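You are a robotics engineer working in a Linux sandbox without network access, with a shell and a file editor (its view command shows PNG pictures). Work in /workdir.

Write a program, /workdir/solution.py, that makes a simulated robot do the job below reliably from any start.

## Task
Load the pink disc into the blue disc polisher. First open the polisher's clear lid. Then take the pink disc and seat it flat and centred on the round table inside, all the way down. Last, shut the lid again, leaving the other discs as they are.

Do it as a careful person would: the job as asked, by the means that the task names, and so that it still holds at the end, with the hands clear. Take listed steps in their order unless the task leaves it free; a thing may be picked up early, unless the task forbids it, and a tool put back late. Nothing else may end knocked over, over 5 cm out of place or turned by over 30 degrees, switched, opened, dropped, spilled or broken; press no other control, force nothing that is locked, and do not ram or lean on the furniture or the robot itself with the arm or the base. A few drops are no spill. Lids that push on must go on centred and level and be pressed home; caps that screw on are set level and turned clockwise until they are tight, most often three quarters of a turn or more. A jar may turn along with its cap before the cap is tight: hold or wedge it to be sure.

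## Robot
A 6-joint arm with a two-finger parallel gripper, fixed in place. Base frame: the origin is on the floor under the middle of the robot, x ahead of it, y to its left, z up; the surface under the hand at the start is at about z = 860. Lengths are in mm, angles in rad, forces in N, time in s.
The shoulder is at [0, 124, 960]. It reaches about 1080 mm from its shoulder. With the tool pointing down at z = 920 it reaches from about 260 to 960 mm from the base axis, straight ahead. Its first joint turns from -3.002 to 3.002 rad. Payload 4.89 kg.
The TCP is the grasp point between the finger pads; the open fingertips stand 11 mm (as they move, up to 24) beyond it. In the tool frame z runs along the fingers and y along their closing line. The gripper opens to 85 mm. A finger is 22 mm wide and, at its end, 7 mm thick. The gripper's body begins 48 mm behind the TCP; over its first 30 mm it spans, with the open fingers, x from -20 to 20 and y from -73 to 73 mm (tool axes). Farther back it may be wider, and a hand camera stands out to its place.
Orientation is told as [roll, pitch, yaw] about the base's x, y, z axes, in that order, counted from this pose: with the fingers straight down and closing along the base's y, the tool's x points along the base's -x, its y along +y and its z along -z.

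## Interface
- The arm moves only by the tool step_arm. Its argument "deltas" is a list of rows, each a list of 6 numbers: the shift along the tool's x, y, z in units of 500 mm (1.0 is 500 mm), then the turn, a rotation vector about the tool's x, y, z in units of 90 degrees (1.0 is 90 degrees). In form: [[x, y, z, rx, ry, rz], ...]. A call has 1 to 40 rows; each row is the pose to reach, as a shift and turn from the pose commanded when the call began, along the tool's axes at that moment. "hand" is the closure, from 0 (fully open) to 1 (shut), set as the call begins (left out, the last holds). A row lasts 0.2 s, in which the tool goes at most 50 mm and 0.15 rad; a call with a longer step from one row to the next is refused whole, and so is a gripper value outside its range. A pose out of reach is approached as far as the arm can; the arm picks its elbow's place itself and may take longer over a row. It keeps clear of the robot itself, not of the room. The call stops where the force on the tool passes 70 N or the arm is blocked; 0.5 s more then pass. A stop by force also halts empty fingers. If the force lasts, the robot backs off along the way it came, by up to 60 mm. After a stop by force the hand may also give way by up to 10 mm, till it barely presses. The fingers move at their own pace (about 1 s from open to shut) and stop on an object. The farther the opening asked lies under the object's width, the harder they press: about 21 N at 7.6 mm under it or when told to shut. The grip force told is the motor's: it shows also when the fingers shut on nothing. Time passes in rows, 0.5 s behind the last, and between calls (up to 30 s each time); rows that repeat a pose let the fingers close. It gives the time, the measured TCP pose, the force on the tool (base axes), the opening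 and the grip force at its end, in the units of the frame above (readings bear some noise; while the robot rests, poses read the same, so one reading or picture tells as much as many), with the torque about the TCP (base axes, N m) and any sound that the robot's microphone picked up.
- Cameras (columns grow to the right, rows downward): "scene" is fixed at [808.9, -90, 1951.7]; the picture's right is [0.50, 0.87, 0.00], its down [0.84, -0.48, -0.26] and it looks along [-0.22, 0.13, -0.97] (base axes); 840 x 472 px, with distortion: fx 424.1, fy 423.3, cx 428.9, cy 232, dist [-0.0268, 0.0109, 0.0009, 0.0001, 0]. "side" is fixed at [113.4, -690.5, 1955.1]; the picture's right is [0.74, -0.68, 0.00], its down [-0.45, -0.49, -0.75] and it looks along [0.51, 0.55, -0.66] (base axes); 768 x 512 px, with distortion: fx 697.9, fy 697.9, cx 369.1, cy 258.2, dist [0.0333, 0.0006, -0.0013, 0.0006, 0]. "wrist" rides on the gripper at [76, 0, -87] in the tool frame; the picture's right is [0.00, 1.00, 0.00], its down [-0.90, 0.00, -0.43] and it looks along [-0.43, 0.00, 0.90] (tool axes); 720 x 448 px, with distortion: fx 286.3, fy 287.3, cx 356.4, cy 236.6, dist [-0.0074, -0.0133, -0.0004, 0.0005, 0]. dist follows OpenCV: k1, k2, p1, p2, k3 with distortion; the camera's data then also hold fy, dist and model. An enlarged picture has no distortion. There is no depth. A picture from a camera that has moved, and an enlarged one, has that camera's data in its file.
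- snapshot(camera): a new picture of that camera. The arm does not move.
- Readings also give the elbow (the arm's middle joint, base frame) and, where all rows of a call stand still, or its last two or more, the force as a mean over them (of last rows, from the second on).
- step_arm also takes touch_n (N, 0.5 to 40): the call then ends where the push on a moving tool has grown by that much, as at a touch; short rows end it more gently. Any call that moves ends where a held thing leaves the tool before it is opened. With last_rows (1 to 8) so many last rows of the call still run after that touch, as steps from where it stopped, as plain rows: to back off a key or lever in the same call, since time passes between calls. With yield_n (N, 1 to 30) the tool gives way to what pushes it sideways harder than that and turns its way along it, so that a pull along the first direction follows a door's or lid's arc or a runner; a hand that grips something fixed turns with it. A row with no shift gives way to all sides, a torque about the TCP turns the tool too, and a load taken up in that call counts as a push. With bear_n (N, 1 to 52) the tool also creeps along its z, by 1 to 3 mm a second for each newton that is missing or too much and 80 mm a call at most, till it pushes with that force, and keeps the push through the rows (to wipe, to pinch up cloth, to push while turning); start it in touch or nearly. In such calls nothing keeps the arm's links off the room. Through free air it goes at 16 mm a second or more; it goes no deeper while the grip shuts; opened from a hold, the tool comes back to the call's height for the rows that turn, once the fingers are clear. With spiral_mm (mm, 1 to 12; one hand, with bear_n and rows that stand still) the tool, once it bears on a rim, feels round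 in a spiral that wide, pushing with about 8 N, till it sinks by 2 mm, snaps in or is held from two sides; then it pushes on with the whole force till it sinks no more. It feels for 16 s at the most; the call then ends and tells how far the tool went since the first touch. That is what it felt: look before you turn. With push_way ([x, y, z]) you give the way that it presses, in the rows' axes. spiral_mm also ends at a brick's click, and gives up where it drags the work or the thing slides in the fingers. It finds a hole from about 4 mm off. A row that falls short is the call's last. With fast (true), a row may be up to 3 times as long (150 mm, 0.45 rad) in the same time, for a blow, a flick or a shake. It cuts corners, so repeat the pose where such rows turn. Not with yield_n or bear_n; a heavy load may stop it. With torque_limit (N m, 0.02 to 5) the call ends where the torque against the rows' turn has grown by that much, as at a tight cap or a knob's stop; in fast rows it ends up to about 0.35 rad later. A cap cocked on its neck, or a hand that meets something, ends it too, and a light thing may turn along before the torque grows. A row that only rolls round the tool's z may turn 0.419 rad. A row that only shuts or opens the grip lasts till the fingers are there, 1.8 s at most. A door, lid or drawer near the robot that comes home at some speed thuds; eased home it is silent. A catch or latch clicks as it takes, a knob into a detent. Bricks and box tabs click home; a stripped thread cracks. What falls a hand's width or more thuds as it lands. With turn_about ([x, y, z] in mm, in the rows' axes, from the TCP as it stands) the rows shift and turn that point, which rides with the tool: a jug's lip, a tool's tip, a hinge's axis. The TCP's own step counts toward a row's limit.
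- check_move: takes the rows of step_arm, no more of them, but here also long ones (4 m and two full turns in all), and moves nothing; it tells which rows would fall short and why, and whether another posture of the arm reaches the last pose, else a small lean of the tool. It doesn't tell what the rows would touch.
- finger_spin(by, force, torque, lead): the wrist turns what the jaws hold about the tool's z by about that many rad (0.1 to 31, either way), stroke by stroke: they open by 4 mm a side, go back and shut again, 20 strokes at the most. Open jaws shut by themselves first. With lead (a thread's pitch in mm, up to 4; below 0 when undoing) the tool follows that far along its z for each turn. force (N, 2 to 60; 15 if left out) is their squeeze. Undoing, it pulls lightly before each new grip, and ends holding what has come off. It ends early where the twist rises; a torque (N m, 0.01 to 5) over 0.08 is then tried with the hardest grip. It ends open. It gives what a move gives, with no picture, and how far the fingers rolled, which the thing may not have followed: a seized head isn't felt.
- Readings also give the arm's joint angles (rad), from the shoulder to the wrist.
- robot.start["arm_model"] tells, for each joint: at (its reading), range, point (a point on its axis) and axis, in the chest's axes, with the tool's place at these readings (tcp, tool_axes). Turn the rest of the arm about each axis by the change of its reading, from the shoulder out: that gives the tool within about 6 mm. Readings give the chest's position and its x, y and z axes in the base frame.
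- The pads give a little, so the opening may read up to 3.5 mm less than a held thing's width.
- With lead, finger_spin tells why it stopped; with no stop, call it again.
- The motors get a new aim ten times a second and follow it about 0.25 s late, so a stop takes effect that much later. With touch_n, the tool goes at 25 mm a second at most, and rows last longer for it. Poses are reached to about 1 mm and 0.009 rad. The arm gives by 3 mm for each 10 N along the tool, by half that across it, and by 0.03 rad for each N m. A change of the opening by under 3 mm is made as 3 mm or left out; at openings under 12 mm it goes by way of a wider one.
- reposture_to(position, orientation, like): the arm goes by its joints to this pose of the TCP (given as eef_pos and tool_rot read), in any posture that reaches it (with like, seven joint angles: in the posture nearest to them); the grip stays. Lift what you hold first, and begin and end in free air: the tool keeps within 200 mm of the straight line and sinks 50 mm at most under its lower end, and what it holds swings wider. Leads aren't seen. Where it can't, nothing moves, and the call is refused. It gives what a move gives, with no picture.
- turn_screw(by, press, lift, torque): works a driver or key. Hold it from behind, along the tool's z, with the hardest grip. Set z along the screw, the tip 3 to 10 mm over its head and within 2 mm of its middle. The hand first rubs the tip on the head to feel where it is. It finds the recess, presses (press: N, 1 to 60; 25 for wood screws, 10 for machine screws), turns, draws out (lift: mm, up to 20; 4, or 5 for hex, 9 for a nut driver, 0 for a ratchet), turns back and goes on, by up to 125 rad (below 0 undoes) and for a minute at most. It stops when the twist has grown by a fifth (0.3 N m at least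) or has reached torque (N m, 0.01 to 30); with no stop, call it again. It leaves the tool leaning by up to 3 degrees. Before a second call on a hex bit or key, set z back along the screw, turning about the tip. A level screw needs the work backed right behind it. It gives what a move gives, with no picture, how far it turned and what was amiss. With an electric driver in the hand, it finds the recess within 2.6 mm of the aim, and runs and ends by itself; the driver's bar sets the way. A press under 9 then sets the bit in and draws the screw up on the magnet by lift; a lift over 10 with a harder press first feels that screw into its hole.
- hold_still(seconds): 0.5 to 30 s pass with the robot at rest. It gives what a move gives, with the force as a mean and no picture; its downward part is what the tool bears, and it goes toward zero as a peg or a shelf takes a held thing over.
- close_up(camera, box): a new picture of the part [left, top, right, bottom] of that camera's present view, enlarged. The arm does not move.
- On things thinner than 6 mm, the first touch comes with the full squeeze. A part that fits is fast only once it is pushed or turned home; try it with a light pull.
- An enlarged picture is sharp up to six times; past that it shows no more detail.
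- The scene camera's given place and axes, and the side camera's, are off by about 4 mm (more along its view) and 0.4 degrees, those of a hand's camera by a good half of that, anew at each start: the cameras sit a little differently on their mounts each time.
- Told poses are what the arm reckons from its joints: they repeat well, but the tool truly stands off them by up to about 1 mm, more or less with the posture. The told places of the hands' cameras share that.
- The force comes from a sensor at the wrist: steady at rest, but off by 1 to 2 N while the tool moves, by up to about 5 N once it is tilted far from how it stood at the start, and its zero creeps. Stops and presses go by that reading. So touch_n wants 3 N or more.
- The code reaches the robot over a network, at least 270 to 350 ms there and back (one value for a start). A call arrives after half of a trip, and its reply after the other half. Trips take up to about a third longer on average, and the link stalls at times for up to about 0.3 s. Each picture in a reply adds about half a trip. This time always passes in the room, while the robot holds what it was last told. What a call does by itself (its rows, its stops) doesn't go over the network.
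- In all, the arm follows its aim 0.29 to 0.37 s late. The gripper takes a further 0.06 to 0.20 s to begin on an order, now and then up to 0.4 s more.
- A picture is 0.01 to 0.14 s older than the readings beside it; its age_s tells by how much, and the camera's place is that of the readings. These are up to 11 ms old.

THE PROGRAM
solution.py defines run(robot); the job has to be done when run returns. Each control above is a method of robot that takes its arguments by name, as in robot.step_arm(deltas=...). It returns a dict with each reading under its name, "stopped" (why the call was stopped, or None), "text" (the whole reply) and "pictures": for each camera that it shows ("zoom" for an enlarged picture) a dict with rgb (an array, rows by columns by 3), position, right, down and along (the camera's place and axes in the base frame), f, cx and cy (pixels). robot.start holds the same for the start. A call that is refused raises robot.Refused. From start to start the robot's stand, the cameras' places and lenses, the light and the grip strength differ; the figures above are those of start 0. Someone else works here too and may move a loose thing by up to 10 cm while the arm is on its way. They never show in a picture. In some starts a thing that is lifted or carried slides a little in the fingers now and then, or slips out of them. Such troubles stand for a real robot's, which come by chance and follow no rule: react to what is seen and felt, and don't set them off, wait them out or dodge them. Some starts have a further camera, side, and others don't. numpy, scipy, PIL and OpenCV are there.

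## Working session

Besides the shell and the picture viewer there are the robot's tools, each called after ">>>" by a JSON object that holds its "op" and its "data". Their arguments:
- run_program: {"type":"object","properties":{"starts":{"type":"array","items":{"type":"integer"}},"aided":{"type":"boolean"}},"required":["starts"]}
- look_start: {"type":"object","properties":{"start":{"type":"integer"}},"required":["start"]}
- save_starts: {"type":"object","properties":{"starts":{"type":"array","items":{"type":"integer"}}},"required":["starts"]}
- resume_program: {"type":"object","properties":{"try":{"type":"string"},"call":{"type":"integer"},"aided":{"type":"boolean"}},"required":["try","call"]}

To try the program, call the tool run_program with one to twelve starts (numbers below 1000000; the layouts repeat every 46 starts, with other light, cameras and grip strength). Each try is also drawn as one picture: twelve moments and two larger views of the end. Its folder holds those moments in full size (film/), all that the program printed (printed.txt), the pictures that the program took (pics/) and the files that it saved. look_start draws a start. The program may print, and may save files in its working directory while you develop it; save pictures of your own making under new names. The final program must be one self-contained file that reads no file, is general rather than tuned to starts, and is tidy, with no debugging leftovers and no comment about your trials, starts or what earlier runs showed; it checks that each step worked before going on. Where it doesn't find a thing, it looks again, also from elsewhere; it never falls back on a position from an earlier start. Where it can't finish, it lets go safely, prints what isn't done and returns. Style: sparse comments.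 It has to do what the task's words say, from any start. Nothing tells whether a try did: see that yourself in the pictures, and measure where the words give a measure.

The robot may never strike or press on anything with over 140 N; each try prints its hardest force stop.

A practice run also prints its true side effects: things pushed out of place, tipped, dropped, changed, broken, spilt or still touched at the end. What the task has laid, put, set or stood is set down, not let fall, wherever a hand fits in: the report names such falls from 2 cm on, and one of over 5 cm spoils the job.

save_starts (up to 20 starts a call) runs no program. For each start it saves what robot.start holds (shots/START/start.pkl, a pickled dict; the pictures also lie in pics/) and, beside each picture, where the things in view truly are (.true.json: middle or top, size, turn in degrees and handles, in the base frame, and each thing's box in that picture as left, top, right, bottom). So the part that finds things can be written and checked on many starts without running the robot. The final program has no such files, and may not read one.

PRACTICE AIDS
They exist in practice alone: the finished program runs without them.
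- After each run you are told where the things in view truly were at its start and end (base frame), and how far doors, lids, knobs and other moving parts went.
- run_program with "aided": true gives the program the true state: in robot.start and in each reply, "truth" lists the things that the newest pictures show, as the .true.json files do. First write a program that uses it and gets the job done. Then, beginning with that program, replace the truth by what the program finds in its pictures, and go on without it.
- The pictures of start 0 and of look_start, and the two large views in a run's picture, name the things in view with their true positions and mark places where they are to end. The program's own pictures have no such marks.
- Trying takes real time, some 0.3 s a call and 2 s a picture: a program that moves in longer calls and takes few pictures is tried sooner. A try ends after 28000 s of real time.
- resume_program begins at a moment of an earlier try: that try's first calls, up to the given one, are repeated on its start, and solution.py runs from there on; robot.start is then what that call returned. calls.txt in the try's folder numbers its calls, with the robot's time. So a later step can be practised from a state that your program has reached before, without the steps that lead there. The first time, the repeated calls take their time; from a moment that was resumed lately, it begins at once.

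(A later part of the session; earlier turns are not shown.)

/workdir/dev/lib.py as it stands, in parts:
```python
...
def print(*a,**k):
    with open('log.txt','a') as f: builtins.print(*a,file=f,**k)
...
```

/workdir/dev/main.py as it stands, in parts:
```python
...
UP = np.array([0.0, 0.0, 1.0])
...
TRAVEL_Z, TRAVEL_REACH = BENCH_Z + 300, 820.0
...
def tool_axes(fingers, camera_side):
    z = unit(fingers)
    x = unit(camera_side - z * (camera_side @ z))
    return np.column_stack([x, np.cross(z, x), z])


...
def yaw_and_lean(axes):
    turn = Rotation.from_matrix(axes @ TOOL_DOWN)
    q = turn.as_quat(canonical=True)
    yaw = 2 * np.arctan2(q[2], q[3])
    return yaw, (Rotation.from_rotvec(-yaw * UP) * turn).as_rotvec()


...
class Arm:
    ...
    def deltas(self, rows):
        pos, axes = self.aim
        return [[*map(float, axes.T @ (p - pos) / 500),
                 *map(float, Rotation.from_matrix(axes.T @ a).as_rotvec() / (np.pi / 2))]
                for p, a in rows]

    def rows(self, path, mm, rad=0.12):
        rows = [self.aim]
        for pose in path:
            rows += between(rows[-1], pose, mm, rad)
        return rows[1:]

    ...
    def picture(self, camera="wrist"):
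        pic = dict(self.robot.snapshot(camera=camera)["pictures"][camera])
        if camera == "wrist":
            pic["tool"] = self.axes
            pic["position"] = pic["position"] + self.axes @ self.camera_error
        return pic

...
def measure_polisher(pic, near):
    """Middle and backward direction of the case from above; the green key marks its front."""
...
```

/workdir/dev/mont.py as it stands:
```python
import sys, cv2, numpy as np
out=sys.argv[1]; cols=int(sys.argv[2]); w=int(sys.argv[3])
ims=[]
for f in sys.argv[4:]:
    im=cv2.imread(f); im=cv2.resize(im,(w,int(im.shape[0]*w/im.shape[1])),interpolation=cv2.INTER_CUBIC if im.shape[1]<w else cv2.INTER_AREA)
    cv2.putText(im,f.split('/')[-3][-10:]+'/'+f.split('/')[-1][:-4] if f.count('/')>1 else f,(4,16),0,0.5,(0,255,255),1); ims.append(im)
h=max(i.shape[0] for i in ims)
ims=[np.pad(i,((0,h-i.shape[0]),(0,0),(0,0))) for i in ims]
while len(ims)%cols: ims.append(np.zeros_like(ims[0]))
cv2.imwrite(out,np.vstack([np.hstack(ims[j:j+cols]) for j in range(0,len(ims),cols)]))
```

View /tmp/m108.png

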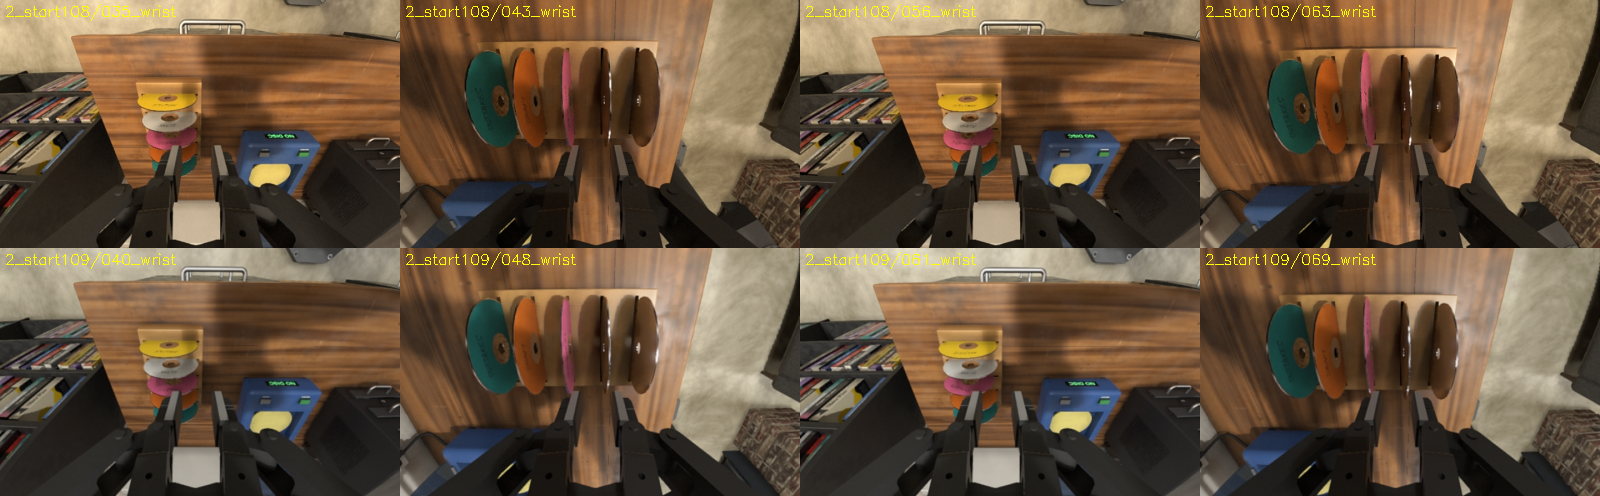

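>>> {"op": "run_program", "data": {"starts": [2012,2013,2014,2015,2016,2017,2018,2019,2020,2021,2022,2023]}}

```text
start 2012: the program ran to its end; ended at 165 s after 80 calls; force stops 0; side effects: none; picture: runs/033_start2012/film.png
truly, at the start (base frame, mm): disc polisher lid middle [712.0, 118.0, 940.0], turned to -0.0 degrees (shut 0.0, open 100.0); disc middle [797.0, -193.0, 926.0], turned -45.0 degrees; disc polisher well top [714.0, 120.0, 917.0], turned -45.0 degrees; disc copier verify key middle [471.0, 216.0, 1037.0], slid to -0.0 (shut 0.0, open 3.0); disc copier copy key middle [414.0, 273.0, 1037.0], slid to -0.0 (shut 0.0, open 3.0); disc copier upper tray middle [481.0, 283.0, 968.0], slid to 0.0 (shut 0.0, open 150.0); disc copier middle [530.0, 332.0, 980.0], turned -45.0 degrees; disc copier lower tray middle [481.0, 283.0, 898.0], slid to 0.0 (shut 0.0, open 150.0); disc polisher repair key middle [603.0, 79.0, 939.0], slid to -0.0 (shut 0.0, open 3.0); slide scanner scan key middle [235.0, 450.0, 974.0], slid to -0.0 (shut 0.0, open 3.0); slide scanner film switch middle [239.0, 383.0, 894.0], turned to -0.0 degrees (shut 0.0, open 40.0); slide scanner middle [276.0, 460.0, 915.0], turned -45.0 degrees
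truly, at the end (base frame, mm): disc polisher lid middle [712.0, 118.0, 940.0], turned to -0.0 degrees (shut 0.0, open 100.0); disc middle [713.0, 122.0, 918.0], turned 179.0 degrees; disc polisher well top [714.0, 120.0, 917.0], turned -45.0 degrees; disc polisher repair key middle [603.0, 79.0, 939.0], slid to -0.0 (shut 0.0, open 3.0); disc polisher clean key middle [673.0, 9.0, 939.0], slid to -0.0 (shut 0.0, open 3.0); disc copier verify key middle [471.0, 216.0, 1037.0], slid to -0.0 (shut 0.0, open 3.0); disc polisher middle [700.0, 106.0, 897.0], turned -45.0 degrees; disc polisher table middle [714.0, 120.0, 914.0], turned to -2.5 degrees (shut 0.0, open 360.0); disc copier copy key middle [414.0, 273.0, 1037.0], slid to -0.0 (shut 0.0, open 3.0); disc copier upper tray middle [481.0, 283.0, 968.0], slid to 0.0 (shut 0.0, open 150.0); disc middle [765.0, -225.0, 926.0], turned -45.0 degrees; disc middle [734.0, -256.0, 926.0], turned -45.0 degrees; disc copier middle [530.0, 332.0, 980.0], turned -45.0 degrees; disc middle [829.0, -161.0, 926.0], turned -45.0 degrees; disc copier lower tray middle [481.0, 283.0, 898.0], slid to 0.0 (shut 0.0, open 150.0); disc middle [861.0, -129.0, 926.0], turned -45.0 degrees
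truly, parts that move: disc polisher lid turns from 0 (shut) to 100 (open) degrees: -0 at the start, -0 to 97.6 on the way, -0 at the end; disc copier verify key slides from 0 (shut) to 3 (open) mm: -0 at the start, -0 to -0 on the way, -0 at the end; disc copier copy key slides from 0 (shut) to 3 (open) mm: -0 at the start, -0 to -0 on the way, -0 at the end; disc copier upper tray slides from 0 (shut) to 150 (open) mm: 0 at the start, 0 to 0 on the way, 0 at the end; disc copier lower tray slides from 0 (shut) to 150 (open) mm: 0 at the start, 0 to 0 on the way, 0 at the end; disc polisher repair key slides from 0 (shut) to 3 (open) mm: -0 at the start, -0 to -0 on the way, -0 at the end; slide scanner scan key slides from 0 (shut) to 3 (open) mm: -0 at the start, -0 to -0 on the way, -0 at the end; slide scanner film switch turns from 0 (shut) to 40 (open) degrees: -0 at the start, -0 to -0 on the way, -0 at the end

start 2013: the program ran to its end; ended at 164 s after 84 calls; force stops 0; side effects: none; picture: runs/033_start2013/film.png
truly, at the start (base frame, mm): disc polisher lid middle [747.0, 153.0, 940.0], turned to -0.0 degrees (shut 0.0, open 100.0); disc middle [832.0, -157.0, 926.0], turned -45.0 degrees; disc polisher well top [750.0, 156.0, 917.0], turned -45.0 degrees; disc copier verify key middle [506.0, 252.0, 1037.0], slid to -0.0 (shut 0.0, open 3.0); disc copier copy key middle [450.0, 308.0, 1037.0], slid to -0.0 (shut 0.0, open 3.0); disc copier upper tray middle [516.0, 318.0, 968.0], slid to 0.0 (shut 0.0, open 150.0); disc copier middle [566.0, 368.0, 980.0], turned -45.0 degrees; disc polisher repair key middle [638.0, 115.0, 939.0], slid to -0.0 (shut 0.0, open 3.0)
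truly, at the end (base frame, mm): disc polisher lid middle [747.0, 153.0, 940.0], turned to -0.0 degrees (shut 0.0, open 100.0); disc middle [749.0, 155.0, 918.0], turned 177.0 degrees; disc polisher well top [749.0, 156.0, 917.0], turned -45.0 degrees; disc polisher repair key middle [638.0, 115.0, 939.0], slid to -0.0 (shut 0.0, open 3.0); disc polisher clean key middle [709.0, 44.0, 939.0], slid to -0.0 (shut 0.0, open 3.0); disc copier verify key middle [506.0, 252.0, 1037.0], slid to -0.0 (shut 0.0, open 3.0); disc polisher middle [735.0, 142.0, 897.0], turned -45.0 degrees; disc polisher table middle [749.0, 156.0, 914.0], turned to -0.7 degrees (shut 0.0, open 360.0); disc copier copy key middle [450.0, 308.0, 1037.0], slid to -0.0 (shut 0.0, open 3.0); disc copier upper tray middle [516.0, 318.0, 968.0], slid to 0.0 (shut 0.0, open 150.0); disc middle [801.0, -189.0, 926.0], turned -45.0 degrees; disc middle [769.0, -221.0, 926.0], turned -45.0 degrees; disc middle [864.0, -126.0, 926.0], turned -45.0 degrees; disc copier middle [566.0, 368.0, 980.0], turned -45.0 degrees; disc copier lower tray middle [516.0, 318.0, 898.0], slid to 0.0 (shut 0.0, open 150.0); disc middle [896.0, -94.0, 926.0], turned -45.0 degrees
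truly, parts that move: disc polisher lid turns from 0 (shut) to 100 (open) degrees: -0 at the start, -0 to 97.3 on the way, -0 at the end; disc copier verify key slides from 0 (shut) to 3 (open) mm: -0 at the start, -0 to -0 on the way, -0 at the end; disc copier copy key slides from 0 (shut) to 3 (open) mm: -0 at the start, -0 to -0 on the way, -0 at the end; disc copier upper tray slides from 0 (shut) to 150 (open) mm: 0 at the start, 0 to 0 on the way, 0 at the end; disc polisher repair key slides from 0 (shut) to 3 (open) mm: -0 at the start, -0 to -0 on the way, -0 at the end; disc polisher clean key slides from 0 (shut) to 3 (open) mm: -0 at the start, -0 to -0 on the way, -0 at the end; disc copier lower tray slides from 0 (shut) to 150 (open) mm: 0 at the start, 0 to 0 on the way, 0 at the end; disc polisher table turns from 0 (shut) to 360 (open) degrees: -0 at the start, -0.7 to -0 on the way, -0.7 at the end

start 2014: the program ran to its end; ended at 171 s after 85 calls; force stops 0; side effects: none; picture: runs/033_start2014/film.png
truly, at the start (base frame, mm): disc polisher lid middle [782.0, 118.0, 940.0], turned to -0.0 degrees (shut 0.0, open 100.0); disc middle [868.0, -193.0, 926.0], turned -45.0 degrees; disc polisher well top [785.0, 120.0, 917.0], turned -45.0 degrees; disc copier copy key middle [485.0, 273.0, 1037.0], slid to -0.0 (shut 0.0, open 3.0); disc copier verify key middle [542.0, 216.0, 1037.0], slid to -0.0 (shut 0.0, open 3.0); disc copier upper tray middle [552.0, 283.0, 968.0], slid to 0.0 (shut 0.0, open 150.0); disc copier middle [601.0, 332.0, 980.0], turned -45.0 degrees; disc copier lower tray middle [552.0, 283.0, 898.0], slid to 0.0 (shut 0.0, open 150.0); disc polisher repair key middle [673.0, 79.0,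 939.0], slid to -0.0 (shut 0.0, open 3.0); slide scanner scan key middle [306.0, 450.0, 974.0], slid to -0.0 (shut 0.0, open 3.0)
truly, at the end (base frame, mm): disc polisher lid middle [782.0, 118.0, 940.0], turned to -0.0 degrees (shut 0.0, open 100.0); disc middle [787.0, 120.0, 918.0], turned -171.0 degrees; disc polisher well top [785.0, 120.0, 917.0], turned -45.0 degrees; disc polisher repair key middle [673.0, 79.0, 939.0], slid to -0.0 (shut 0.0, open 3.0); disc polisher clean key middle [744.0, 9.0, 939.0], slid to -0.0 (shut 0.0, open 3.0); disc copier verify key middle [542.0, 216.0, 1037.0], slid to -0.0 (shut 0.0, open 3.0); disc polisher middle [771.0, 106.0, 897.0], turned -45.0 degrees; disc polisher table middle [785.0, 120.0, 914.0], turned to -0.1 degrees (shut 0.0, open 360.0); disc copier copy key middle [485.0, 273.0, 1037.0], slid to -0.0 (shut 0.0, open 3.0); disc copier upper tray middle [552.0, 283.0, 968.0], slid to 0.0 (shut 0.0, open 150.0); disc middle [837.0, -225.0, 926.0], turned -45.0 degrees; disc middle [805.0, -256.0, 926.0], turned -45.0 degrees; disc copier middle [601.0, 332.0, 980.0], turned -45.0 degrees; disc middle [900.0, -161.0, 926.0], turned -45.0 degrees; disc copier lower tray middle [552.0, 283.0, 898.0], slid to 0.0 (shut 0.0, open 150.0); disc middle [932.0, -129.0, 926.0], turned -45.0 degrees
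truly, parts that move: disc polisher lid turns from 0 (shut) to 100 (open) degrees: -0 at the start, -0 to 97.3 on the way, -0 at the end; disc copier copy key slides from 0 (shut) to 3 (open) mm: -0 at the start, -0 to -0 on the way, -0 at the end; disc copier verify key slides from 0 (shut) to 3 (open) mm: -0 at the start, -0 to -0 on the way, -0 at the end; disc copier upper tray slides from 0 (shut) to 150 (open) mm: 0 at the start, 0 to 0 on the way, 0 at the end; disc copier lower tray slides from 0 (shut) to 150 (open) mm: 0 at the start, 0 to 0 on the way, 0 at the end; disc polisher repair key slides from 0 (shut) to 3 (open) mm: -0 at the start, -0 to -0 on the way, -0 at the end; slide scanner scan key slides from 0 (shut) to 3 (open) mm: -0 at the start, -0 to -0 on the way, -0 at the end; disc polisher clean key slides from 0 (shut) to 3 (open) mm: -0 at the start, -0 to -0 on the way, -0 at the end

start 2015: the program ran to its end; ended at 142 s after 69 calls; force stops 0; side effects: none; picture: runs/033_start2015/film.png
truly, at the start (base frame, mm): disc polisher lid middle [712.0, 118.0, 940.0], turned to -0.0 degrees (shut 0.0, open 100.0); disc middle [797.0, -193.0, 926.0], turned -45.0 degrees; disc polisher well top [714.0, 120.0, 917.0], turned -45.0 degrees; disc copier verify key middle [471.0, 216.0, 1037.0], slid to -0.0 (shut 0.0, open 3.0); disc copier copy key middle [414.0, 273.0, 1037.0], slid to -0.0 (shut 0.0, open 3.0); disc polisher repair key middle [603.0, 79.0, 939.0], slid to -0.0 (shut 0.0, open 3.0); disc copier upper tray middle [481.0, 283.0, 968.0], slid to 0.0 (shut 0.0, open 150.0); disc copier middle [530.0, 332.0, 980.0], turned -45.0 degrees; disc polisher clean key middle [673.0, 9.0, 939.0], slid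 to -0.0 (shut 0.0, open 3.0); disc copier lower tray middle [481.0, 283.0, 898.0], slid to 0.0 (shut 0.0, open 150.0); disc polisher middle [700.0, 106.0, 897.0], turned -45.0 degrees
truly, at the end (base frame, mm): disc polisher lid middle [712.0, 118.0, 940.0], turned to -0.0 degrees (shut 0.0, open 100.0); disc middle [715.0, 119.0, 918.0], turned -180.0 degrees; disc polisher well top [714.0, 120.0, 917.0], turned -45.0 degrees; disc polisher repair key middle [603.0, 79.0, 939.0], slid to -0.0 (shut 0.0, open 3.0); disc polisher clean key middle [673.0, 9.0, 939.0], slid to -0.0 (shut 0.0, open 3.0); disc copier verify key middle [471.0, 216.0, 1037.0], slid to -0.0 (shut 0.0, open 3.0); disc polisher middle [700.0, 106.0, 897.0], turned -45.0 degrees; disc polisher table middle [714.0, 120.0, 914.0], turned to 0.5 degrees (shut 0.0, open 360.0); disc copier copy key middle [414.0, 273.0, 1037.0], slid to -0.0 (shut 0.0, open 3.0); disc copier upper tray middle [481.0, 283.0, 968.0], slid to 0.0 (shut 0.0, open 150.0); disc middle [765.0, -225.0, 926.0], turned -45.0 degrees; disc middle [734.0, -256.0, 926.0], turned -45.0 degrees; disc copier middle [530.0, 332.0, 980.0], turned -45.0 degrees; disc copier lower tray middle [481.0, 283.0, 898.0], slid to 0.0 (shut 0.0, open 150.0); disc middle [829.0, -161.0, 926.0], turned -45.0 degrees; disc middle [861.0, -129.0, 926.0], turned -45.0 degrees
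truly, parts that move: disc polisher lid turns from 0 (shut) to 100 (open) degrees: -0 at the start, -0 to 97.2 on the way, -0 at the end; disc copier verify key slides from 0 (shut) to 3 (open) mm: -0 at the start, -0 to -0 on the way, -0 at the end; disc copier copy key slides from 0 (shut) to 3 (open) mm: -0 at the start, -0 to -0 on the way, -0 at the end; disc polisher repair key slides from 0 (shut) to 3 (open) mm: -0 at the start, -0 to -0 on the way, -0 at the end; disc copier upper tray slides from 0 (shut) to 150 (open) mm: 0 at the start, 0 to 0 on the way, 0 at the end; disc polisher clean key slides from 0 (shut) to 3 (open) mm: -0 at the start, -0 to -0 on the way, -0 at the end; disc copier lower tray slides from 0 (shut) to 150 (open) mm: 0 at the start, 0 to 0 on the way, 0 at the end; disc polisher table turns from 0 (shut) to 360 (open) degrees: -0 at the start, -0.8 to 0.5 on the way, 0.5 at the end

start 2016: the program ran to its end; ended at 170 s after 85 calls; force stops 0; side effects: none; picture: runs/033_start2016/film.png
truly, at the start (base frame, mm): disc polisher lid middle [747.0, 153.0, 940.0], turned to -0.0 degrees (shut 0.0, open 100.0); disc middle [832.0, -157.0, 926.0], turned -45.0 degrees; disc polisher well top [750.0, 156.0, 917.0], turned -45.0 degrees
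truly, at the end (base frame, mm): disc polisher lid middle [747.0, 153.0, 940.0], turned to -0.0 degrees (shut 0.0, open 100.0); disc middle [750.0, 155.0, 918.0], turned -179.0 degrees; disc polisher well top [749.0, 156.0, 917.0], turned -45.0 degrees; disc polisher repair key middle [638.0, 115.0, 939.0], slid to -0.0 (shut 0.0, open 3.0); disc polisher clean key middle [709.0, 44.0, 939.0], slid to -0.0 (shut 0.0, open 3.0); disc copier verify key middle [506.0, 252.0, 1037.0], slid to -0.0 (shut 0.0, open 3.0); disc polisher middle [735.0, 142.0, 897.0], turned -45.0 degrees; disc polisher table middle [749.0, 156.0, 914.0], turned to -0.4 degrees (shut 0.0, open 360.0); disc copier copy key middle [450.0, 308.0, 1037.0], slid to -0.0 (shut 0.0, open 3.0); disc copier upper tray middle [516.0, 318.0, 968.0], slid to 0.0 (shut 0.0, open 150.0); disc middle [801.0, -189.0, 926.0], turned -45.0 degrees; disc middle [769.0, -221.0, 926.0], turned -45.0 degrees; disc middle [864.0, -126.0, 926.0], turned -45.0 degrees; disc copier middle [566.0, 368.0, 980.0], turned -45.0 degrees; disc copier lower tray middle [516.0, 318.0, 898.0], slid to 0.0 (shut 0.0, open 150.0); disc middle [896.0, -94.0, 926.0], turned -45.0 degrees
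truly, parts that move: disc polisher lid turns from 0 (shut) to 100 (open) degrees: -0 at the start, -0 to 97 on the way, -0 at the end; disc polisher repair key slides from 0 (shut) to 3 (open) mm: -0 at the start, -0 to -0 on the way, -0 at the end; disc polisher clean key slides from 0 (shut) to 3 (open) mm: -0 at the start, -0 to -0 on the way, -0 at the end; disc copier verify key slides from 0 (shut) to 3 (open) mm: -0 at the start, -0 to -0 on the way, -0 at the end; disc copier upper tray slides from 0 (shut) to 150 (open) mm: 0 at the start, 0 to 0 on the way, 0 at the end; disc copier copy key slides from 0 (shut) to 3 (open) mm: -0 at the start, -0 to -0 on the way, -0 at the end; disc copier lower tray slides from 0 (shut) to 150 (open) mm: 0 at the start, 0 to 0 on the way, 0 at the end; disc polisher table turns from 0 (shut) to 360 (open) degrees: 0 at the start, -0.7 to 0 on the way, -0.4 at the end

start 2017: the program ran to its end; ended at 136 s after 65 calls; force stops 0; side effects: none; picture: runs/033_start2017/film.png
truly, at the start (base frame, mm): disc polisher lid middle [712.0, 118.0, 940.0], turned to -0.0 degrees (shut 0.0, open 100.0); disc middle [797.0, -193.0, 926.0], turned -45.0 degrees; disc polisher well top [714.0, 120.0, 917.0], turned -45.0 degrees; disc polisher clean key middle [673.0, 9.0, 939.0], slid to -0.0 (shut 0.0, open 3.0); disc polisher repair key middle [603.0, 79.0, 939.0], slid to -0.0 (shut 0.0, open 3.0); disc copier verify key middle [471.0, 216.0, 1037.0], slid to -0.0 (shut 0.0, open 3.0); disc middle [734.0, -256.0, 926.0], turned -45.0 degrees
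truly, at the end (base frame, mm): disc polisher lid middle [712.0, 118.0, 940.0], turned to -0.0 degrees (shut 0.0, open 100.0); disc middle [714.0, 121.0, 918.0], turned 179.0 degrees; disc polisher well top [714.0, 120.0, 917.0], turned -45.0 degrees; disc polisher repair key middle [603.0, 79.0, 939.0], slid to -0.0 (shut 0.0, open 3.0); disc polisher clean key middle [673.0, 9.0, 939.0], slid to -0.0 (shut 0.0, open 3.0); disc polisher middle [700.0, 106.0, 897.0], turned -45.0 degrees; disc polisher table middle [714.0, 120.0, 914.0], turned to -1.1 degrees (shut 0.0, open 360.0); disc copier upper tray middle [481.0, 283.0, 968.0], slid to 0.0 (shut 0.0, open 150.0); disc middle [765.0, -225.0, 926.0], turned -45.0 degrees; disc middle [734.0, -256.0, 926.0], turned -45.0 degrees; disc copier middle [530.0, 332.0, 980.0], turned -45.0 degrees; disc copier lower tray middle [481.0, 283.0, 898.0], slid to 0.0 (shut 0.0, open 150.0); disc middle [829.0, -161.0, 926.0], turned -45.0 degrees; disc middle [861.0, -129.0, 926.0], turned -45.0 degrees; disc stand middle [799.0, -191.0, 880.0], turned -45.0 degrees
truly, parts that move: disc polisher lid turns from 0 (shut) to 100 (open) degrees: -0 at the start, -0 to 97.7 on the way, -0 at the end; disc polisher clean key slides from 0 (shut) to 3 (open) mm: -0 at the start, -0 to -0 on the way, -0 at the end; disc polisher repair key slides from 0 (shut) to 3 (open) mm: -0 at the start, -0 to -0 on the way, -0 at the end; disc copier verify key slides from 0 (shut) to 3 (open) mm: -0 at the start, -0 to -0 on the way, -0 at the end; disc copier upper tray slides from 0 (shut) to 150 (open) mm: 0 at the start, 0 to 0 on the way, 0 at the end; disc copier copy key slides from 0 (shut) to 3 (open) mm: -0 at the start, -0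 to -0 on the way, -0 at the end; disc copier lower tray slides from 0 (shut) to 150 (open) mm: 0 at the start, 0 to 0 on the way, 0 at the end; disc polisher table turns from 0 (shut) to 360 (open) degrees: 0 at the start, -1.2 to 0 on the way, -1.1 at the end

start 2018: the program ran to its end; ended at 137 s after 65 calls; force stops 0; side effects: none; picture: runs/033_start2018/film.png
truly, at the start (base frame, mm): disc polisher lid middle [747.0, 153.0, 940.0], turned to -0.0 degrees (shut 0.0, open 100.0); disc middle [832.0, -158.0, 926.0], turned -45.0 degrees; disc polisher well top [750.0, 156.0, 917.0], turned -45.0 degrees; disc polisher repair key middle [638.0, 115.0, 939.0], slid to -0.0 (shut 0.0, open 3.0); disc polisher clean key middle [709.0, 44.0, 939.0], slid to -0.0 (shut 0.0, open 3.0); disc copier verify key middle [506.0, 252.0, 1037.0], slid to -0.0 (shut 0.0, open 3.0); disc copier copy key middle [450.0, 308.0, 1037.0], slid to -0.0 (shut 0.0, open 3.0); disc middle [769.0, -221.0, 926.0], turned -45.0 degrees; disc middle [801.0, -189.0, 926.0], turned -45.0 degrees; disc polisher middle [735.0, 141.0, 897.0], turned -45.0 degrees
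truly, at the end (base frame, mm): disc polisher lid middle [747.0, 154.0, 940.0], turned to -0.0 degrees (shut 0.0, open 100.0); disc middle [750.0, 156.0, 918.0], turned 180.0 degrees; disc polisher well top [750.0, 156.0, 917.0], turned -45.0 degrees; disc polisher repair key middle [638.0, 115.0, 939.0], slid to -0.0 (shut 0.0, open 3.0); disc polisher clean key middle [709.0, 44.0, 939.0], slid to -0.0 (shut 0.0, open 3.0); disc copier verify key middle [506.0, 252.0, 1037.0], slid to -0.0 (shut 0.0, open 3.0); disc polisher middle [736.0, 142.0, 897.0], turned -45.0 degrees; disc polisher table middle [750.0, 156.0, 914.0], turned to -0.1 degrees (shut 0.0, open 360.0); disc copier copy key middle [450.0, 308.0, 1037.0], slid to -0.0 (shut 0.0, open 3.0); disc copier upper tray middle [516.0, 318.0, 968.0], slid to 0.0 (shut 0.0, open 150.0); disc middle [801.0, -189.0, 926.0], turned -45.0 degrees; disc middle [769.0, -221.0, 926.0], turned -45.0 degrees; disc copier middle [566.0, 368.0, 980.0], turned -45.0 degrees; disc copier lower tray middle [516.0, 318.0, 898.0], slid to 0.0 (shut 0.0, open 150.0); disc middle [864.0, -126.0, 926.0], turned -45.0 degrees; disc middle [896.0, -94.0, 926.0], turned -45.0 degrees
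truly, parts that move: disc polisher lid turns from 0 (shut) to 100 (open) degrees: -0 at the start, -0 to 97.3 on the way, -0 at the end; disc polisher repair key slides from 0 (shut) to 3 (open) mm: -0 at the start, -0 to -0 on the way, -0 at the end; disc polisher clean key slides from 0 (shut) to 3 (open) mm: -0 at the start, -0 to -0 on the way, -0 at the end; disc copier verify key slides from 0 (shut) to 3 (open) mm: -0 at the start, -0 to -0 on the way, -0 at the end; disc copier copy key slides from 0 (shut) to 3 (open) mm: -0 at the start, -0 to -0 on the way, -0 at the end; disc copier upper tray slides from 0 (shut) to 150 (open) mm: 0 at the start, 0 to 0 on the way, 0 at the end; disc copier lower tray slides from 0 (shut) to 150 (open) mm: 0 at the start, 0 to 0 on the way, 0 at the end; disc polisher table turns from 0 (shut) to 360 (open) degrees: 0 at the start, -0.4 to 0 on the way, -0.1 at the end

start 2019: the program ran to its end; ended at 142 s after 69 calls; force stops 0; side effects: none; picture: runs/033_start2019/film.png
truly, at the start (base frame, mm): disc polisher lid middle [747.0, 153.0, 940.0], turned to -0.0 degrees (shut 0.0, open 100.0); disc middle [832.0, -157.0, 926.0], turned -45.0 degrees; disc polisher well top [750.0, 156.0, 917.0], turned -45.0 degrees; disc copier verify key middle [506.0, 252.0, 1037.0], slid to -0.0 (shut 0.0, open 3.0); disc copier copy key middle [450.0, 308.0, 1037.0], slid to -0.0 (shut 0.0, open 3.0); disc polisher repair key middle [638.0, 115.0, 939.0], slid to -0.0 (shut 0.0, open 3.0); disc copier upper tray middle [516.0, 318.0, 968.0], slid to 0.0 (shut 0.0, open 150.0); disc polisher clean key middle [709.0, 44.0, 939.0], slid to -0.0 (shut 0.0, open 3.0); disc copier middle [566.0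, 368.0, 980.0], turned -45.0 degrees
truly, at the end (base frame, mm): disc polisher lid middle [747.0, 153.0, 940.0], turned to -0.0 degrees (shut 0.0, open 100.0); disc middle [749.0, 156.0, 918.0], turned -180.0 degrees; disc polisher well top [749.0, 156.0, 917.0], turned -45.0 degrees; disc polisher repair key middle [638.0, 115.0, 939.0], slid to -0.0 (shut 0.0, open 3.0); disc polisher clean key middle [709.0, 44.0, 939.0], slid to -0.0 (shut 0.0, open 3.0); disc copier verify key middle [506.0, 252.0, 1037.0], slid to -0.0 (shut 0.0, open 3.0); disc polisher middle [735.0, 142.0, 897.0], turned -45.0 degrees; disc polisher table middle [749.0, 156.0, 914.0], turned to -0.3 degrees (shut 0.0, open 360.0); disc copier copy key middle [450.0, 308.0, 1037.0], slid to -0.0 (shut 0.0, open 3.0); disc copier upper tray middle [516.0, 318.0, 968.0], slid to 0.0 (shut 0.0, open 150.0); disc middle [801.0, -189.0, 926.0], turned -45.0 degrees; disc middle [769.0, -221.0, 926.0], turned -45.0 degrees; disc copier middle [566.0, 368.0, 980.0], turned -45.0 degrees; disc copier lower tray middle [516.0, 318.0, 898.0], slid to 0.0 (shut 0.0, open 150.0); disc middle [864.0, -126.0, 926.0], turned -45.0 degrees; disc middle [896.0, -94.0, 926.0], turned -45.0 degrees
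truly, parts that move: disc polisher lid turns from 0 (shut) to 100 (open) degrees: -0 at the start, -0 to 97 on the way, -0 at the end; disc copier verify key slides from 0 (shut) to 3 (open) mm: -0 at the start, -0 to -0 on the way, -0 at the end; disc copier copy key slides from 0 (shut) to 3 (open) mm: -0 at the start, -0 to -0 on the way, -0 at the end; disc polisher repair key slides from 0 (shut) to 3 (open) mm: -0 at the start, -0 to -0 on the way, -0 at the end; disc copier upper tray slides from 0 (shut) to 150 (open) mm: 0 at the start, 0 to 0 on the way, 0 at the end; disc polisher clean key slides from 0 (shut) to 3 (open) mm: -0 at the start, -0 to -0 on the way, -0 at the end; disc copier lower tray slides from 0 (shut) to 150 (open) mm: 0 at the start, 0 to 0 on the way, 0 at the end; disc polisher table turns from 0 (shut) to 360 (open) degrees: -0 at the start, -0.4 to -0 on the way, -0.3 at the end

start 2020: the program ran to its end; ended at 168 s after 77 calls; force stops 0; side effects: none; picture: runs/033_start2020/film.png
truly, at the start (base frame, mm): disc polisher lid middle [747.0, 153.0, 940.0], turned to -0.0 degrees (shut 0.0, open 100.0); disc middle [832.0, -157.0, 926.0], turned -45.0 degrees; disc polisher well top [750.0, 156.0, 917.0], turned -45.0 degrees
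truly, at the end (base frame, mm): disc polisher lid middle [747.0, 153.0, 940.0], turned to -0.0 degrees (shut 0.0, open 100.0); disc middle [751.0, 155.0, 918.0], turned 179.0 degrees; disc polisher well top [749.0, 156.0, 917.0], turned -45.0 degrees; disc polisher repair key middle [638.0, 115.0, 939.0], slid to -0.0 (shut 0.0, open 3.0); disc polisher clean key middle [708.0, 44.0, 939.0], slid to -0.0 (shut 0.0, open 3.0); disc copier verify key middle [506.0, 252.0, 1037.0], slid to -0.0 (shut 0.0, open 3.0); disc polisher middle [735.0, 142.0, 897.0], turned -45.0 degrees; disc polisher table middle [749.0, 156.0, 914.0], turned to -1.1 degrees (shut 0.0, open 360.0); disc copier copy key middle [450.0, 308.0, 1037.0], slid to -0.0 (shut 0.0, open 3.0); disc copier upper tray middle [516.0, 318.0, 968.0], slid to 0.0 (shut 0.0, open 150.0); disc middle [801.0, -189.0, 926.0], turned -45.0 degrees; disc middle [769.0, -221.0, 926.0], turned -45.0 degrees; disc copier middle [566.0, 368.0, 980.0], turned -45.0 degrees; disc middle [864.0, -126.0, 926.0], turned -45.0 degrees; disc copier lower tray middle [516.0, 318.0, 898.0], slid to 0.0 (shut 0.0, open 150.0); disc middle [896.0, -94.0, 926.0], turned -45.0 degrees
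truly, parts that move: disc polisher lid turns from 0 (shut) to 100 (open) degrees: -0 at the start, -0 to 97.6 on the way, -0 at the end; disc polisher repair key slides from 0 (shut) to 3 (open) mm: -0 at the start, -0 to -0 on the way, -0 at the end; disc polisher clean key slides from 0 (shut) to 3 (open) mm: -0 at the start, -0 to -0 on the way, -0 at the end; disc copier verify key slides from 0 (shut) to 3 (open) mm: -0 at the start, -0 to -0 on the way, -0 at the end; disc copier upper tray slides from 0 (shut) to 150 (open) mm: 0 at the start, 0 to 0 on the way, 0 at the end; disc copier copy key slides from 0 (shut) to 3 (open) mm: -0 at the start, -0 to -0 on the way, -0 at the end; disc copier lower tray slides from 0 (shut) to 150 (open) mm: 0 at the start, 0 to 0 on the way, 0 at the end; disc polisher table turns from 0 (shut) to 360 (open) degrees: 0 at the start, -1.1 to 0 on the way, -1.1 at the end

start 2021: the program ran to its end; ended at 143 s after 69 calls; force stops 0; side effects: none; picture: runs/033_start2021/film.png
truly, at the start (base frame, mm): disc polisher lid middle [747.0, 153.0, 940.0], turned to -0.0 degrees (shut 0.0, open 100.0); disc middle [832.0, -157.0, 926.0], turned -45.0 degrees; disc polisher well top [750.0, 156.0, 917.0], turned -45.0 degrees; disc copier verify key middle [506.0, 252.0, 1037.0], slid to -0.0 (shut 0.0, open 3.0); disc copier copy key middle [450.0, 308.0, 1037.0], slid to -0.0 (shut 0.0, open 3.0); disc copier upper tray middle [516.0, 318.0, 968.0], slid to 0.0 (shut 0.0, open 150.0)
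truly, at the end (base frame, mm): disc polisher lid middle [747.0, 153.0, 940.0], turned to 0.2 degrees (shut 0.0, open 100.0); disc middle [749.0, 155.0, 918.0], turned -180.0 degrees; disc polisher well top [749.0, 156.0, 917.0], turned -45.0 degrees; disc polisher repair key middle [638.0, 115.0, 939.0], slid to -0.0 (shut 0.0, open 3.0); disc polisher clean key middle [709.0, 44.0, 939.0], slid to -0.0 (shut 0.0, open 3.0); disc copier verify key middle [506.0, 252.0, 1037.0], slid to -0.0 (shut 0.0, open 3.0); disc polisher middle [735.0, 142.0, 897.0], turned -45.0 degrees; disc polisher table middle [749.0, 156.0, 914.0], turned to -0.4 degrees (shut 0.0, open 360.0); disc copier copy key middle [450.0, 308.0, 1037.0], slid to -0.0 (shut 0.0, open 3.0); disc copier upper tray middle [516.0, 318.0, 968.0], slid to 0.0 (shut 0.0, open 150.0); disc middle [801.0, -189.0, 926.0], turned -45.0 degrees; disc middle [769.0, -221.0, 926.0], turned -45.0 degrees; disc copier middle [566.0, 368.0, 980.0], turned -45.0 degrees; disc copier lower tray middle [516.0, 318.0, 898.0], slid to 0.0 (shut 0.0, open 150.0); disc middle [864.0, -126.0, 926.0], turned -45.0 degrees; disc middle [896.0, -94.0, 926.0], turned -45.0 degrees
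truly, parts that move: disc polisher lid turns from 0 (shut) to 100 (open) degrees: -0 at the start, -0 to 96.4 on the way, 0.2 at the end; disc copier verify key slides from 0 (shut) to 3 (open) mm: -0 at the start, -0 to -0 on the way, -0 at the end; disc copier copy key slides from 0 (shut) to 3 (open) mm: -0 at the start, -0 to -0 on the way, -0 at the end; disc copier upper tray slides from 0 (shut) to 150 (open) mm: 0 at the start, 0 to 0 on the way, 0 at the end; disc polisher repair key slides from 0 (shut) to 3 (open) mm: -0 at the start, -0 to -0 on the way, -0 at the end; disc polisher clean key slides from 0 (shut) to 3 (open) mm: -0 at the start, -0 to -0 on the way, -0 at the end; disc copier lower tray slides from 0 (shut) to 150 (open) mm: 0 at the start, 0 to 0 on the way, 0 at the end; disc polisher table turns from 0 (shut) to 360 (open) degrees: -0 at the start, -0.4 to -0 on the way, -0.4 at the end

start 2022: the program ran to its end; ended at 177 s after 130 calls; force stops 0; side effects: none; picture: runs/033_start2022/film.png
truly, at the start (base frame, mm): disc polisher lid middle [747.0, 153.0, 940.0], turned to -0.0 degrees (shut 0.0, open 100.0); disc middle [832.0, -157.0, 926.0], turned -45.0 degrees; disc polisher well top [750.0, 156.0, 917.0], turned -45.0 degrees; disc middle [769.0, -221.0, 926.0], turned -45.0 degrees; disc middle [801.0, -189.0, 926.0], turned -45.0 degrees; disc polisher clean key middle [709.0, 44.0, 939.0], slid to -0.0 (shut 0.0, open 3.0); disc polisher repair key middle [638.0, 115.0, 939.0], slid to -0.0 (shut 0.0, open 3.0); disc middle [864.0, -126.0, 926.0], turned -45.0 degrees; disc stand middle [834.0, -155.0, 880.0], turned -45.0 degrees
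truly, at the end (base frame, mm): disc polisher lid middle [747.0, 153.0, 940.0], turned to -0.0 degrees (shut 0.0, open 100.0); disc middle [832.0, -157.0, 926.0], turned -45.0 degrees; disc polisher well top [750.0, 156.0, 917.0], turned -45.0 degrees; disc copier copy key middle [450.0, 308.0, 1037.0], slid to -0.0 (shut 0.0, open 3.0); slide scanner scan key middle [271.0, 486.0, 974.0], slid to -0.0 (shut 0.0, open 3.0); disc copier verify key middle [506.0, 252.0, 1037.0], slid to -0.0 (shut 0.0, open 3.0); slide scanner film switch middle [274.0, 418.0, 894.0], turned to -0.0 degrees (shut 0.0, open 40.0); photo slide middle [153.0, 407.0, 891.0], turned -45.0 degrees; photo slide middle [130.0, 385.0, 891.0], turned -45.0 degrees; photo slide middle [175.0, 430.0, 891.0], turned -45.0 degrees; photo slide middle [107.0, 362.0, 891.0], turned -45.0 degrees; slide scanner middle [311.0, 495.0, 915.0], turned -45.0 degrees; reel recorder take-up reel middle [151.0, 678.0, 1130.0], turned to 0.0 degrees (shut 0.0, open 360.0); slide holder middle [141.0, 396.0, 870.0], turned -45.0 degrees; disc copier upper tray middle [516.0, 318.0, 968.0], slid to 0.0 (shut 0.0, open 150.0); disc copier middle [566.0, 368.0, 980.0], turned -45.0 degrees
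truly, parts that move: disc polisher lid turns from 0 (shut) to 100 (open) degrees: -0 at the start, -0 to -0 on the way, -0 at the end; disc polisher clean key slides from 0 (shut) to 3 (open) mm: -0 at the start, -0 to -0 on the way, -0 at the end; disc polisher repair key slides from 0 (shut) to 3 (open) mm: -0 at the start, -0 to -0 on the way, -0 at the end; disc copier verify key slides from 0 (shut) to 3 (open) mm: -0 at the start, -0 to -0 on the way, -0 at the end; disc copier upper tray slides from 0 (shut) to 150 (open) mm: 0 at the start, 0 to 0 on the way, 0 at the end; disc copier copy key slides from 0 (shut) to 3 (open) mm: -0 at the start, -0 to -0 on the way, -0 at the end; disc copier lower tray slides from 0 (shut) to 150 (open) mm: 0 at the start, 0 to 0 on the way, 0 at the end; slide scanner scan key slides from 0 (shut) to 3 (open) mm: -0 at the start, -0 to -0 on the way, -0 at the end
Not done: open the lid, seat the pink disc, shut the lid (the arm was stopped on its way).

start 2023: the program ran to its end; ended at 199 s after 90 calls; force stops 0; side effects: none; picture: runs/033_start2023/film.png
truly, at the start (base frame, mm): disc polisher lid middle [747.0, 153.0, 940.0], turned to -0.0 degrees (shut 0.0, open 100.0); disc middle [832.0, -157.0, 926.0], turned -45.0 degrees; disc polisher well top [750.0, 156.0, 917.0], turned -45.0 degrees; disc polisher clean key middle [709.0, 44.0, 939.0], slid to -0.0 (shut 0.0, open 3.0); disc polisher repair key middle [638.0, 115.0, 939.0], slid to -0.0 (shut 0.0, open 3.0); disc middle [769.0, -221.0, 926.0], turned -45.0 degrees; disc copier verify key middle [506.0, 252.0, 1037.0], slid to -0.0 (shut 0.0, open 3.0)
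truly, at the end (base frame, mm): disc polisher lid middle [747.0, 153.0, 940.0], turned to -0.0 degrees (shut 0.0, open 100.0); disc middle [749.0, 156.0, 918.0], turned -179.0 degrees; disc polisher well top [749.0, 156.0, 917.0], turned -45.0 degrees; disc polisher repair key middle [638.0, 115.0, 939.0], slid to -0.0 (shut 0.0, open 3.0); disc polisher clean key middle [709.0, 44.0, 939.0], slid to -0.0 (shut 0.0, open 3.0); disc copier verify key middle [506.0, 252.0, 1037.0], slid to -0.0 (shut 0.0, open 3.0); disc polisher middle [735.0, 142.0, 897.0], turned -45.0 degrees; disc polisher table middle [749.0, 156.0, 914.0], turned to 0.7 degrees (shut 0.0, open 360.0); disc copier copy key middle [450.0, 308.0, 1037.0], slid to -0.0 (shut 0.0, open 3.0); disc copier upper tray middle [516.0, 318.0, 968.0], slid to 0.0 (shut 0.0, open 150.0); disc middle [801.0, -189.0, 926.0], turned -45.0 degrees; disc middle [769.0, -221.0, 926.0], turned -45.0 degrees; disc copier middle [566.0, 368.0, 980.0], turned -45.0 degrees; disc copier lower tray middle [516.0, 318.0, 898.0], slid to 0.0 (shut 0.0, open 150.0); disc middle [864.0, -126.0, 926.0], turned -45.0 degrees; disc middle [896.0, -94.0, 926.0], turned -45.0 degrees
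truly, parts that move: disc polisher lid turns from 0 (shut) to 100 (open) degrees: -0 at the start, -0 to 97.1 on the way, -0 at the end; disc polisher clean key slides from 0 (shut) to 3 (open) mm: -0 at the start, -0 to -0 on the way, -0 at the end; disc polisher repair key slides from 0 (shut) to 3 (open) mm: -0 at the start, -0 to -0 on the way, -0 at the end; disc copier verify key slides from 0 (shut) to 3 (open) mm: -0 at the start, -0 to -0 on the way, -0 at the end; disc copier upper tray slides from 0 (shut) to 150 (open) mm: 0 at the start, 0 to 0 on the way, 0 at the end; disc copier copy key slides from 0 (shut) to 3 (open) mm: -0 at the start, -0 to -0 on the way, -0 at the end; disc copier lower tray slides from 0 (shut) to 150 (open) mm: 0 at the start, 0 to 0 on the way, 0 at the end; disc polisher table turns from 0 (shut) to 360 (open) degrees: -0 at the start, -0 to 0.7 on the way, 0.7 at the end
```

```bash
cd /workdir/runs; for s in 2012 2013 2014 2015 2016 2017 2018 2019 2020 2021 2022 2023; do echo -n "$s "; awk '{c=$4; printf "%s", (c=="step_arm")?"m":(c=="snapshot")?"S":(c=="check_move")?"c":(c=="close_up")?"Z":"?"}' 033_start$s/calls.txt; echo; done; python3 ../dev/mont.py /tmp/m.png 3 520 $(ls 033_start2022/pics/*.png | head -6)
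```

```text
2012 cmmScmmSmmmmmmmmmmSmmmSmcmScmScmSmmmmmmcmScmScmSmmmmmmSmmmmmmmmmmmSZmSmmmmmmmmmm
2013 cmmSccmScmmSmmmmmmmmmmSmmmSmcmScmScmSmmmmmmcmScmScmSmmmmmmSmmmmmmmmmmmSZmSmmmmmmmmmm
2014 cmmSccmScmmSmmmmmmmmmmSmmmSmcmScmScmSmmmmmmmcmScmScmSmmmmmmSmmmmmmmmmmmSZmSmmmmmmmmmm
2015 cmmSccmScmmSmmmmmmmmmmSmmmSmcmScmScmSmmmmmmSmmmmmmmmmmmSZmSmmmmmmmmmm
2016 cmmSccmScmmSmmmmmmmmmmSmmmSmcmScmScmSmmmmmmSmmmmmmmmmmmSZmmmmmmSZmmmmmmSZmSmmmmmmmmmm
2017 cmmScmmSmmmmmmmmmmSmmmSmcmScmScmSmmmmmmSmmmmmmmmmmmSZmSmmmmmmmmmm
2018 cmmScmmSmmmmmmmmmmSmmmSmcmScmScmSmmmmmmSmmmmmmmmmmmSZmSmmmmmmmmmm
2019 cmmSccmScmmSmmmmmmmmmmSmmmSmcmScmScmSmmmmmmSmmmmmmmmmmmSZmSmmmmmmmmmm
2020 cmmSccmScmmSmmmmmmmmmmSmmmSmcmScmScmSmmmmmmSmmmmmmmmmmmSZmmmmmmSZmSmmmmmmmmmm
2021 cmmSccmScmmSmmmmmmmmmmSmmmSmcmScmScmSmmmmmmSmmmmmmmmmmmSZmSmmmmmmmmmm
2022 cmmSccmSccmmScmmScScmScmScmScScmScmmScScmSmmcmSccmSccmmScmmScScmScmScmScScmScmmScScmSmmcmSccmSccmmScmmScScmScmScmScScmScmmScScmSmm
2023 cmmSccmScmmScmmSmmmmmmmmmmmSmmmSmcmScmScmSmmmmmmSmmmmmmmmmmmSZmmmmmmSZmmmmmmSZmSmmmmmmmmmm
```

View /tmp/m.png

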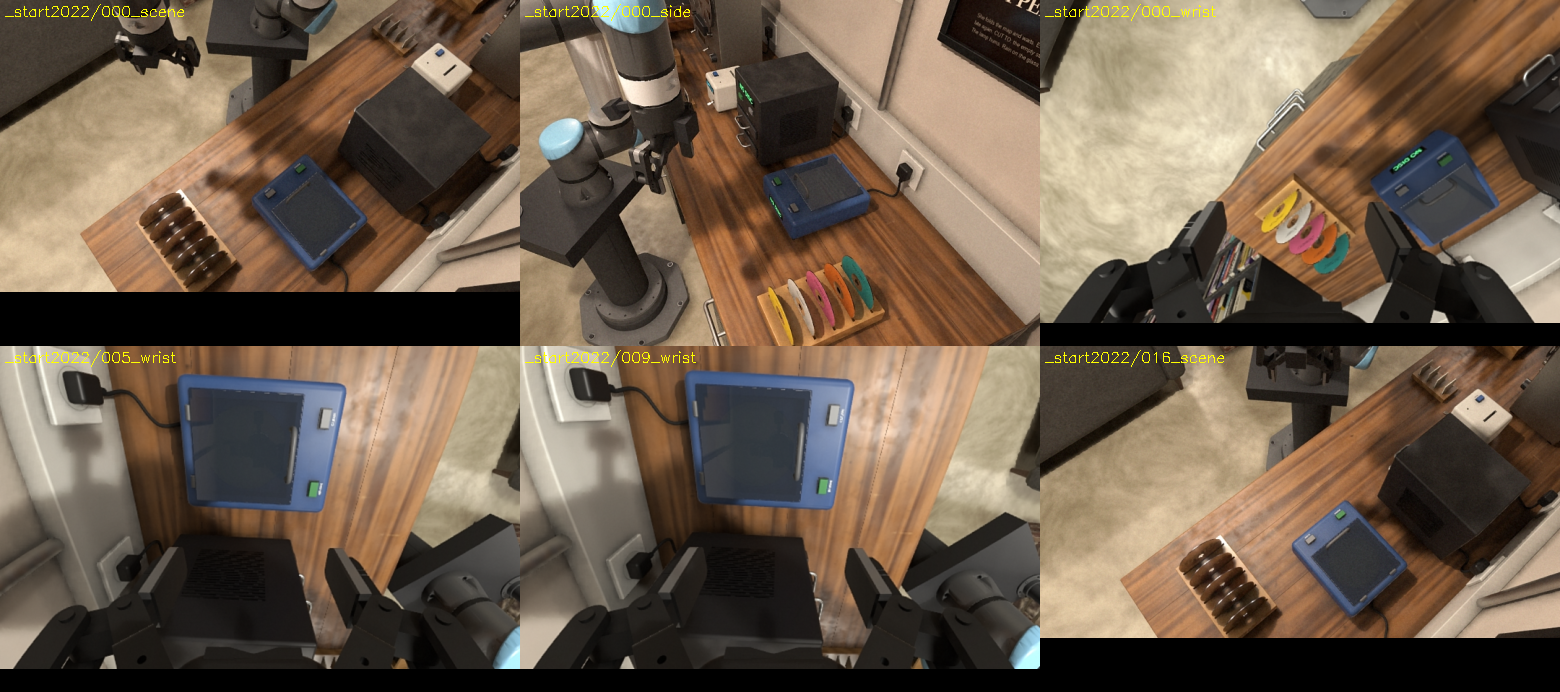

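```bash
cd /workdir/dev; cat main.py > ../solution.py; cat >> ../solution.py <<'E'

def run(robot):
    np.set_printoptions(precision=2, suppress=True, linewidth=200)
    arm = Arm(robot)
    found = measure_polisher(arm.picture(), np.array([735., 142, 925]))
    print(found, robot.start["joint angles"], "yaw", yaw_and_lean(arm.axes))
    middle, back = found
    side = np.cross(UP, back)
    pose = np.r_[middle[:2], TRAVEL_Z] - 36 * side, tool_axes(-UP, side)
    print("target yaw", yaw_and_lean(pose[1]))
    for rad in (4, 1.5, 0.8, 0.3, 0.12):
        d = arm.deltas(arm.rows([pose], np.inf, rad))
        print(rad, np.array(d)[:, 5], robot.check_move(deltas=d)["text"][:400])
E
```

```text
(no output)
```

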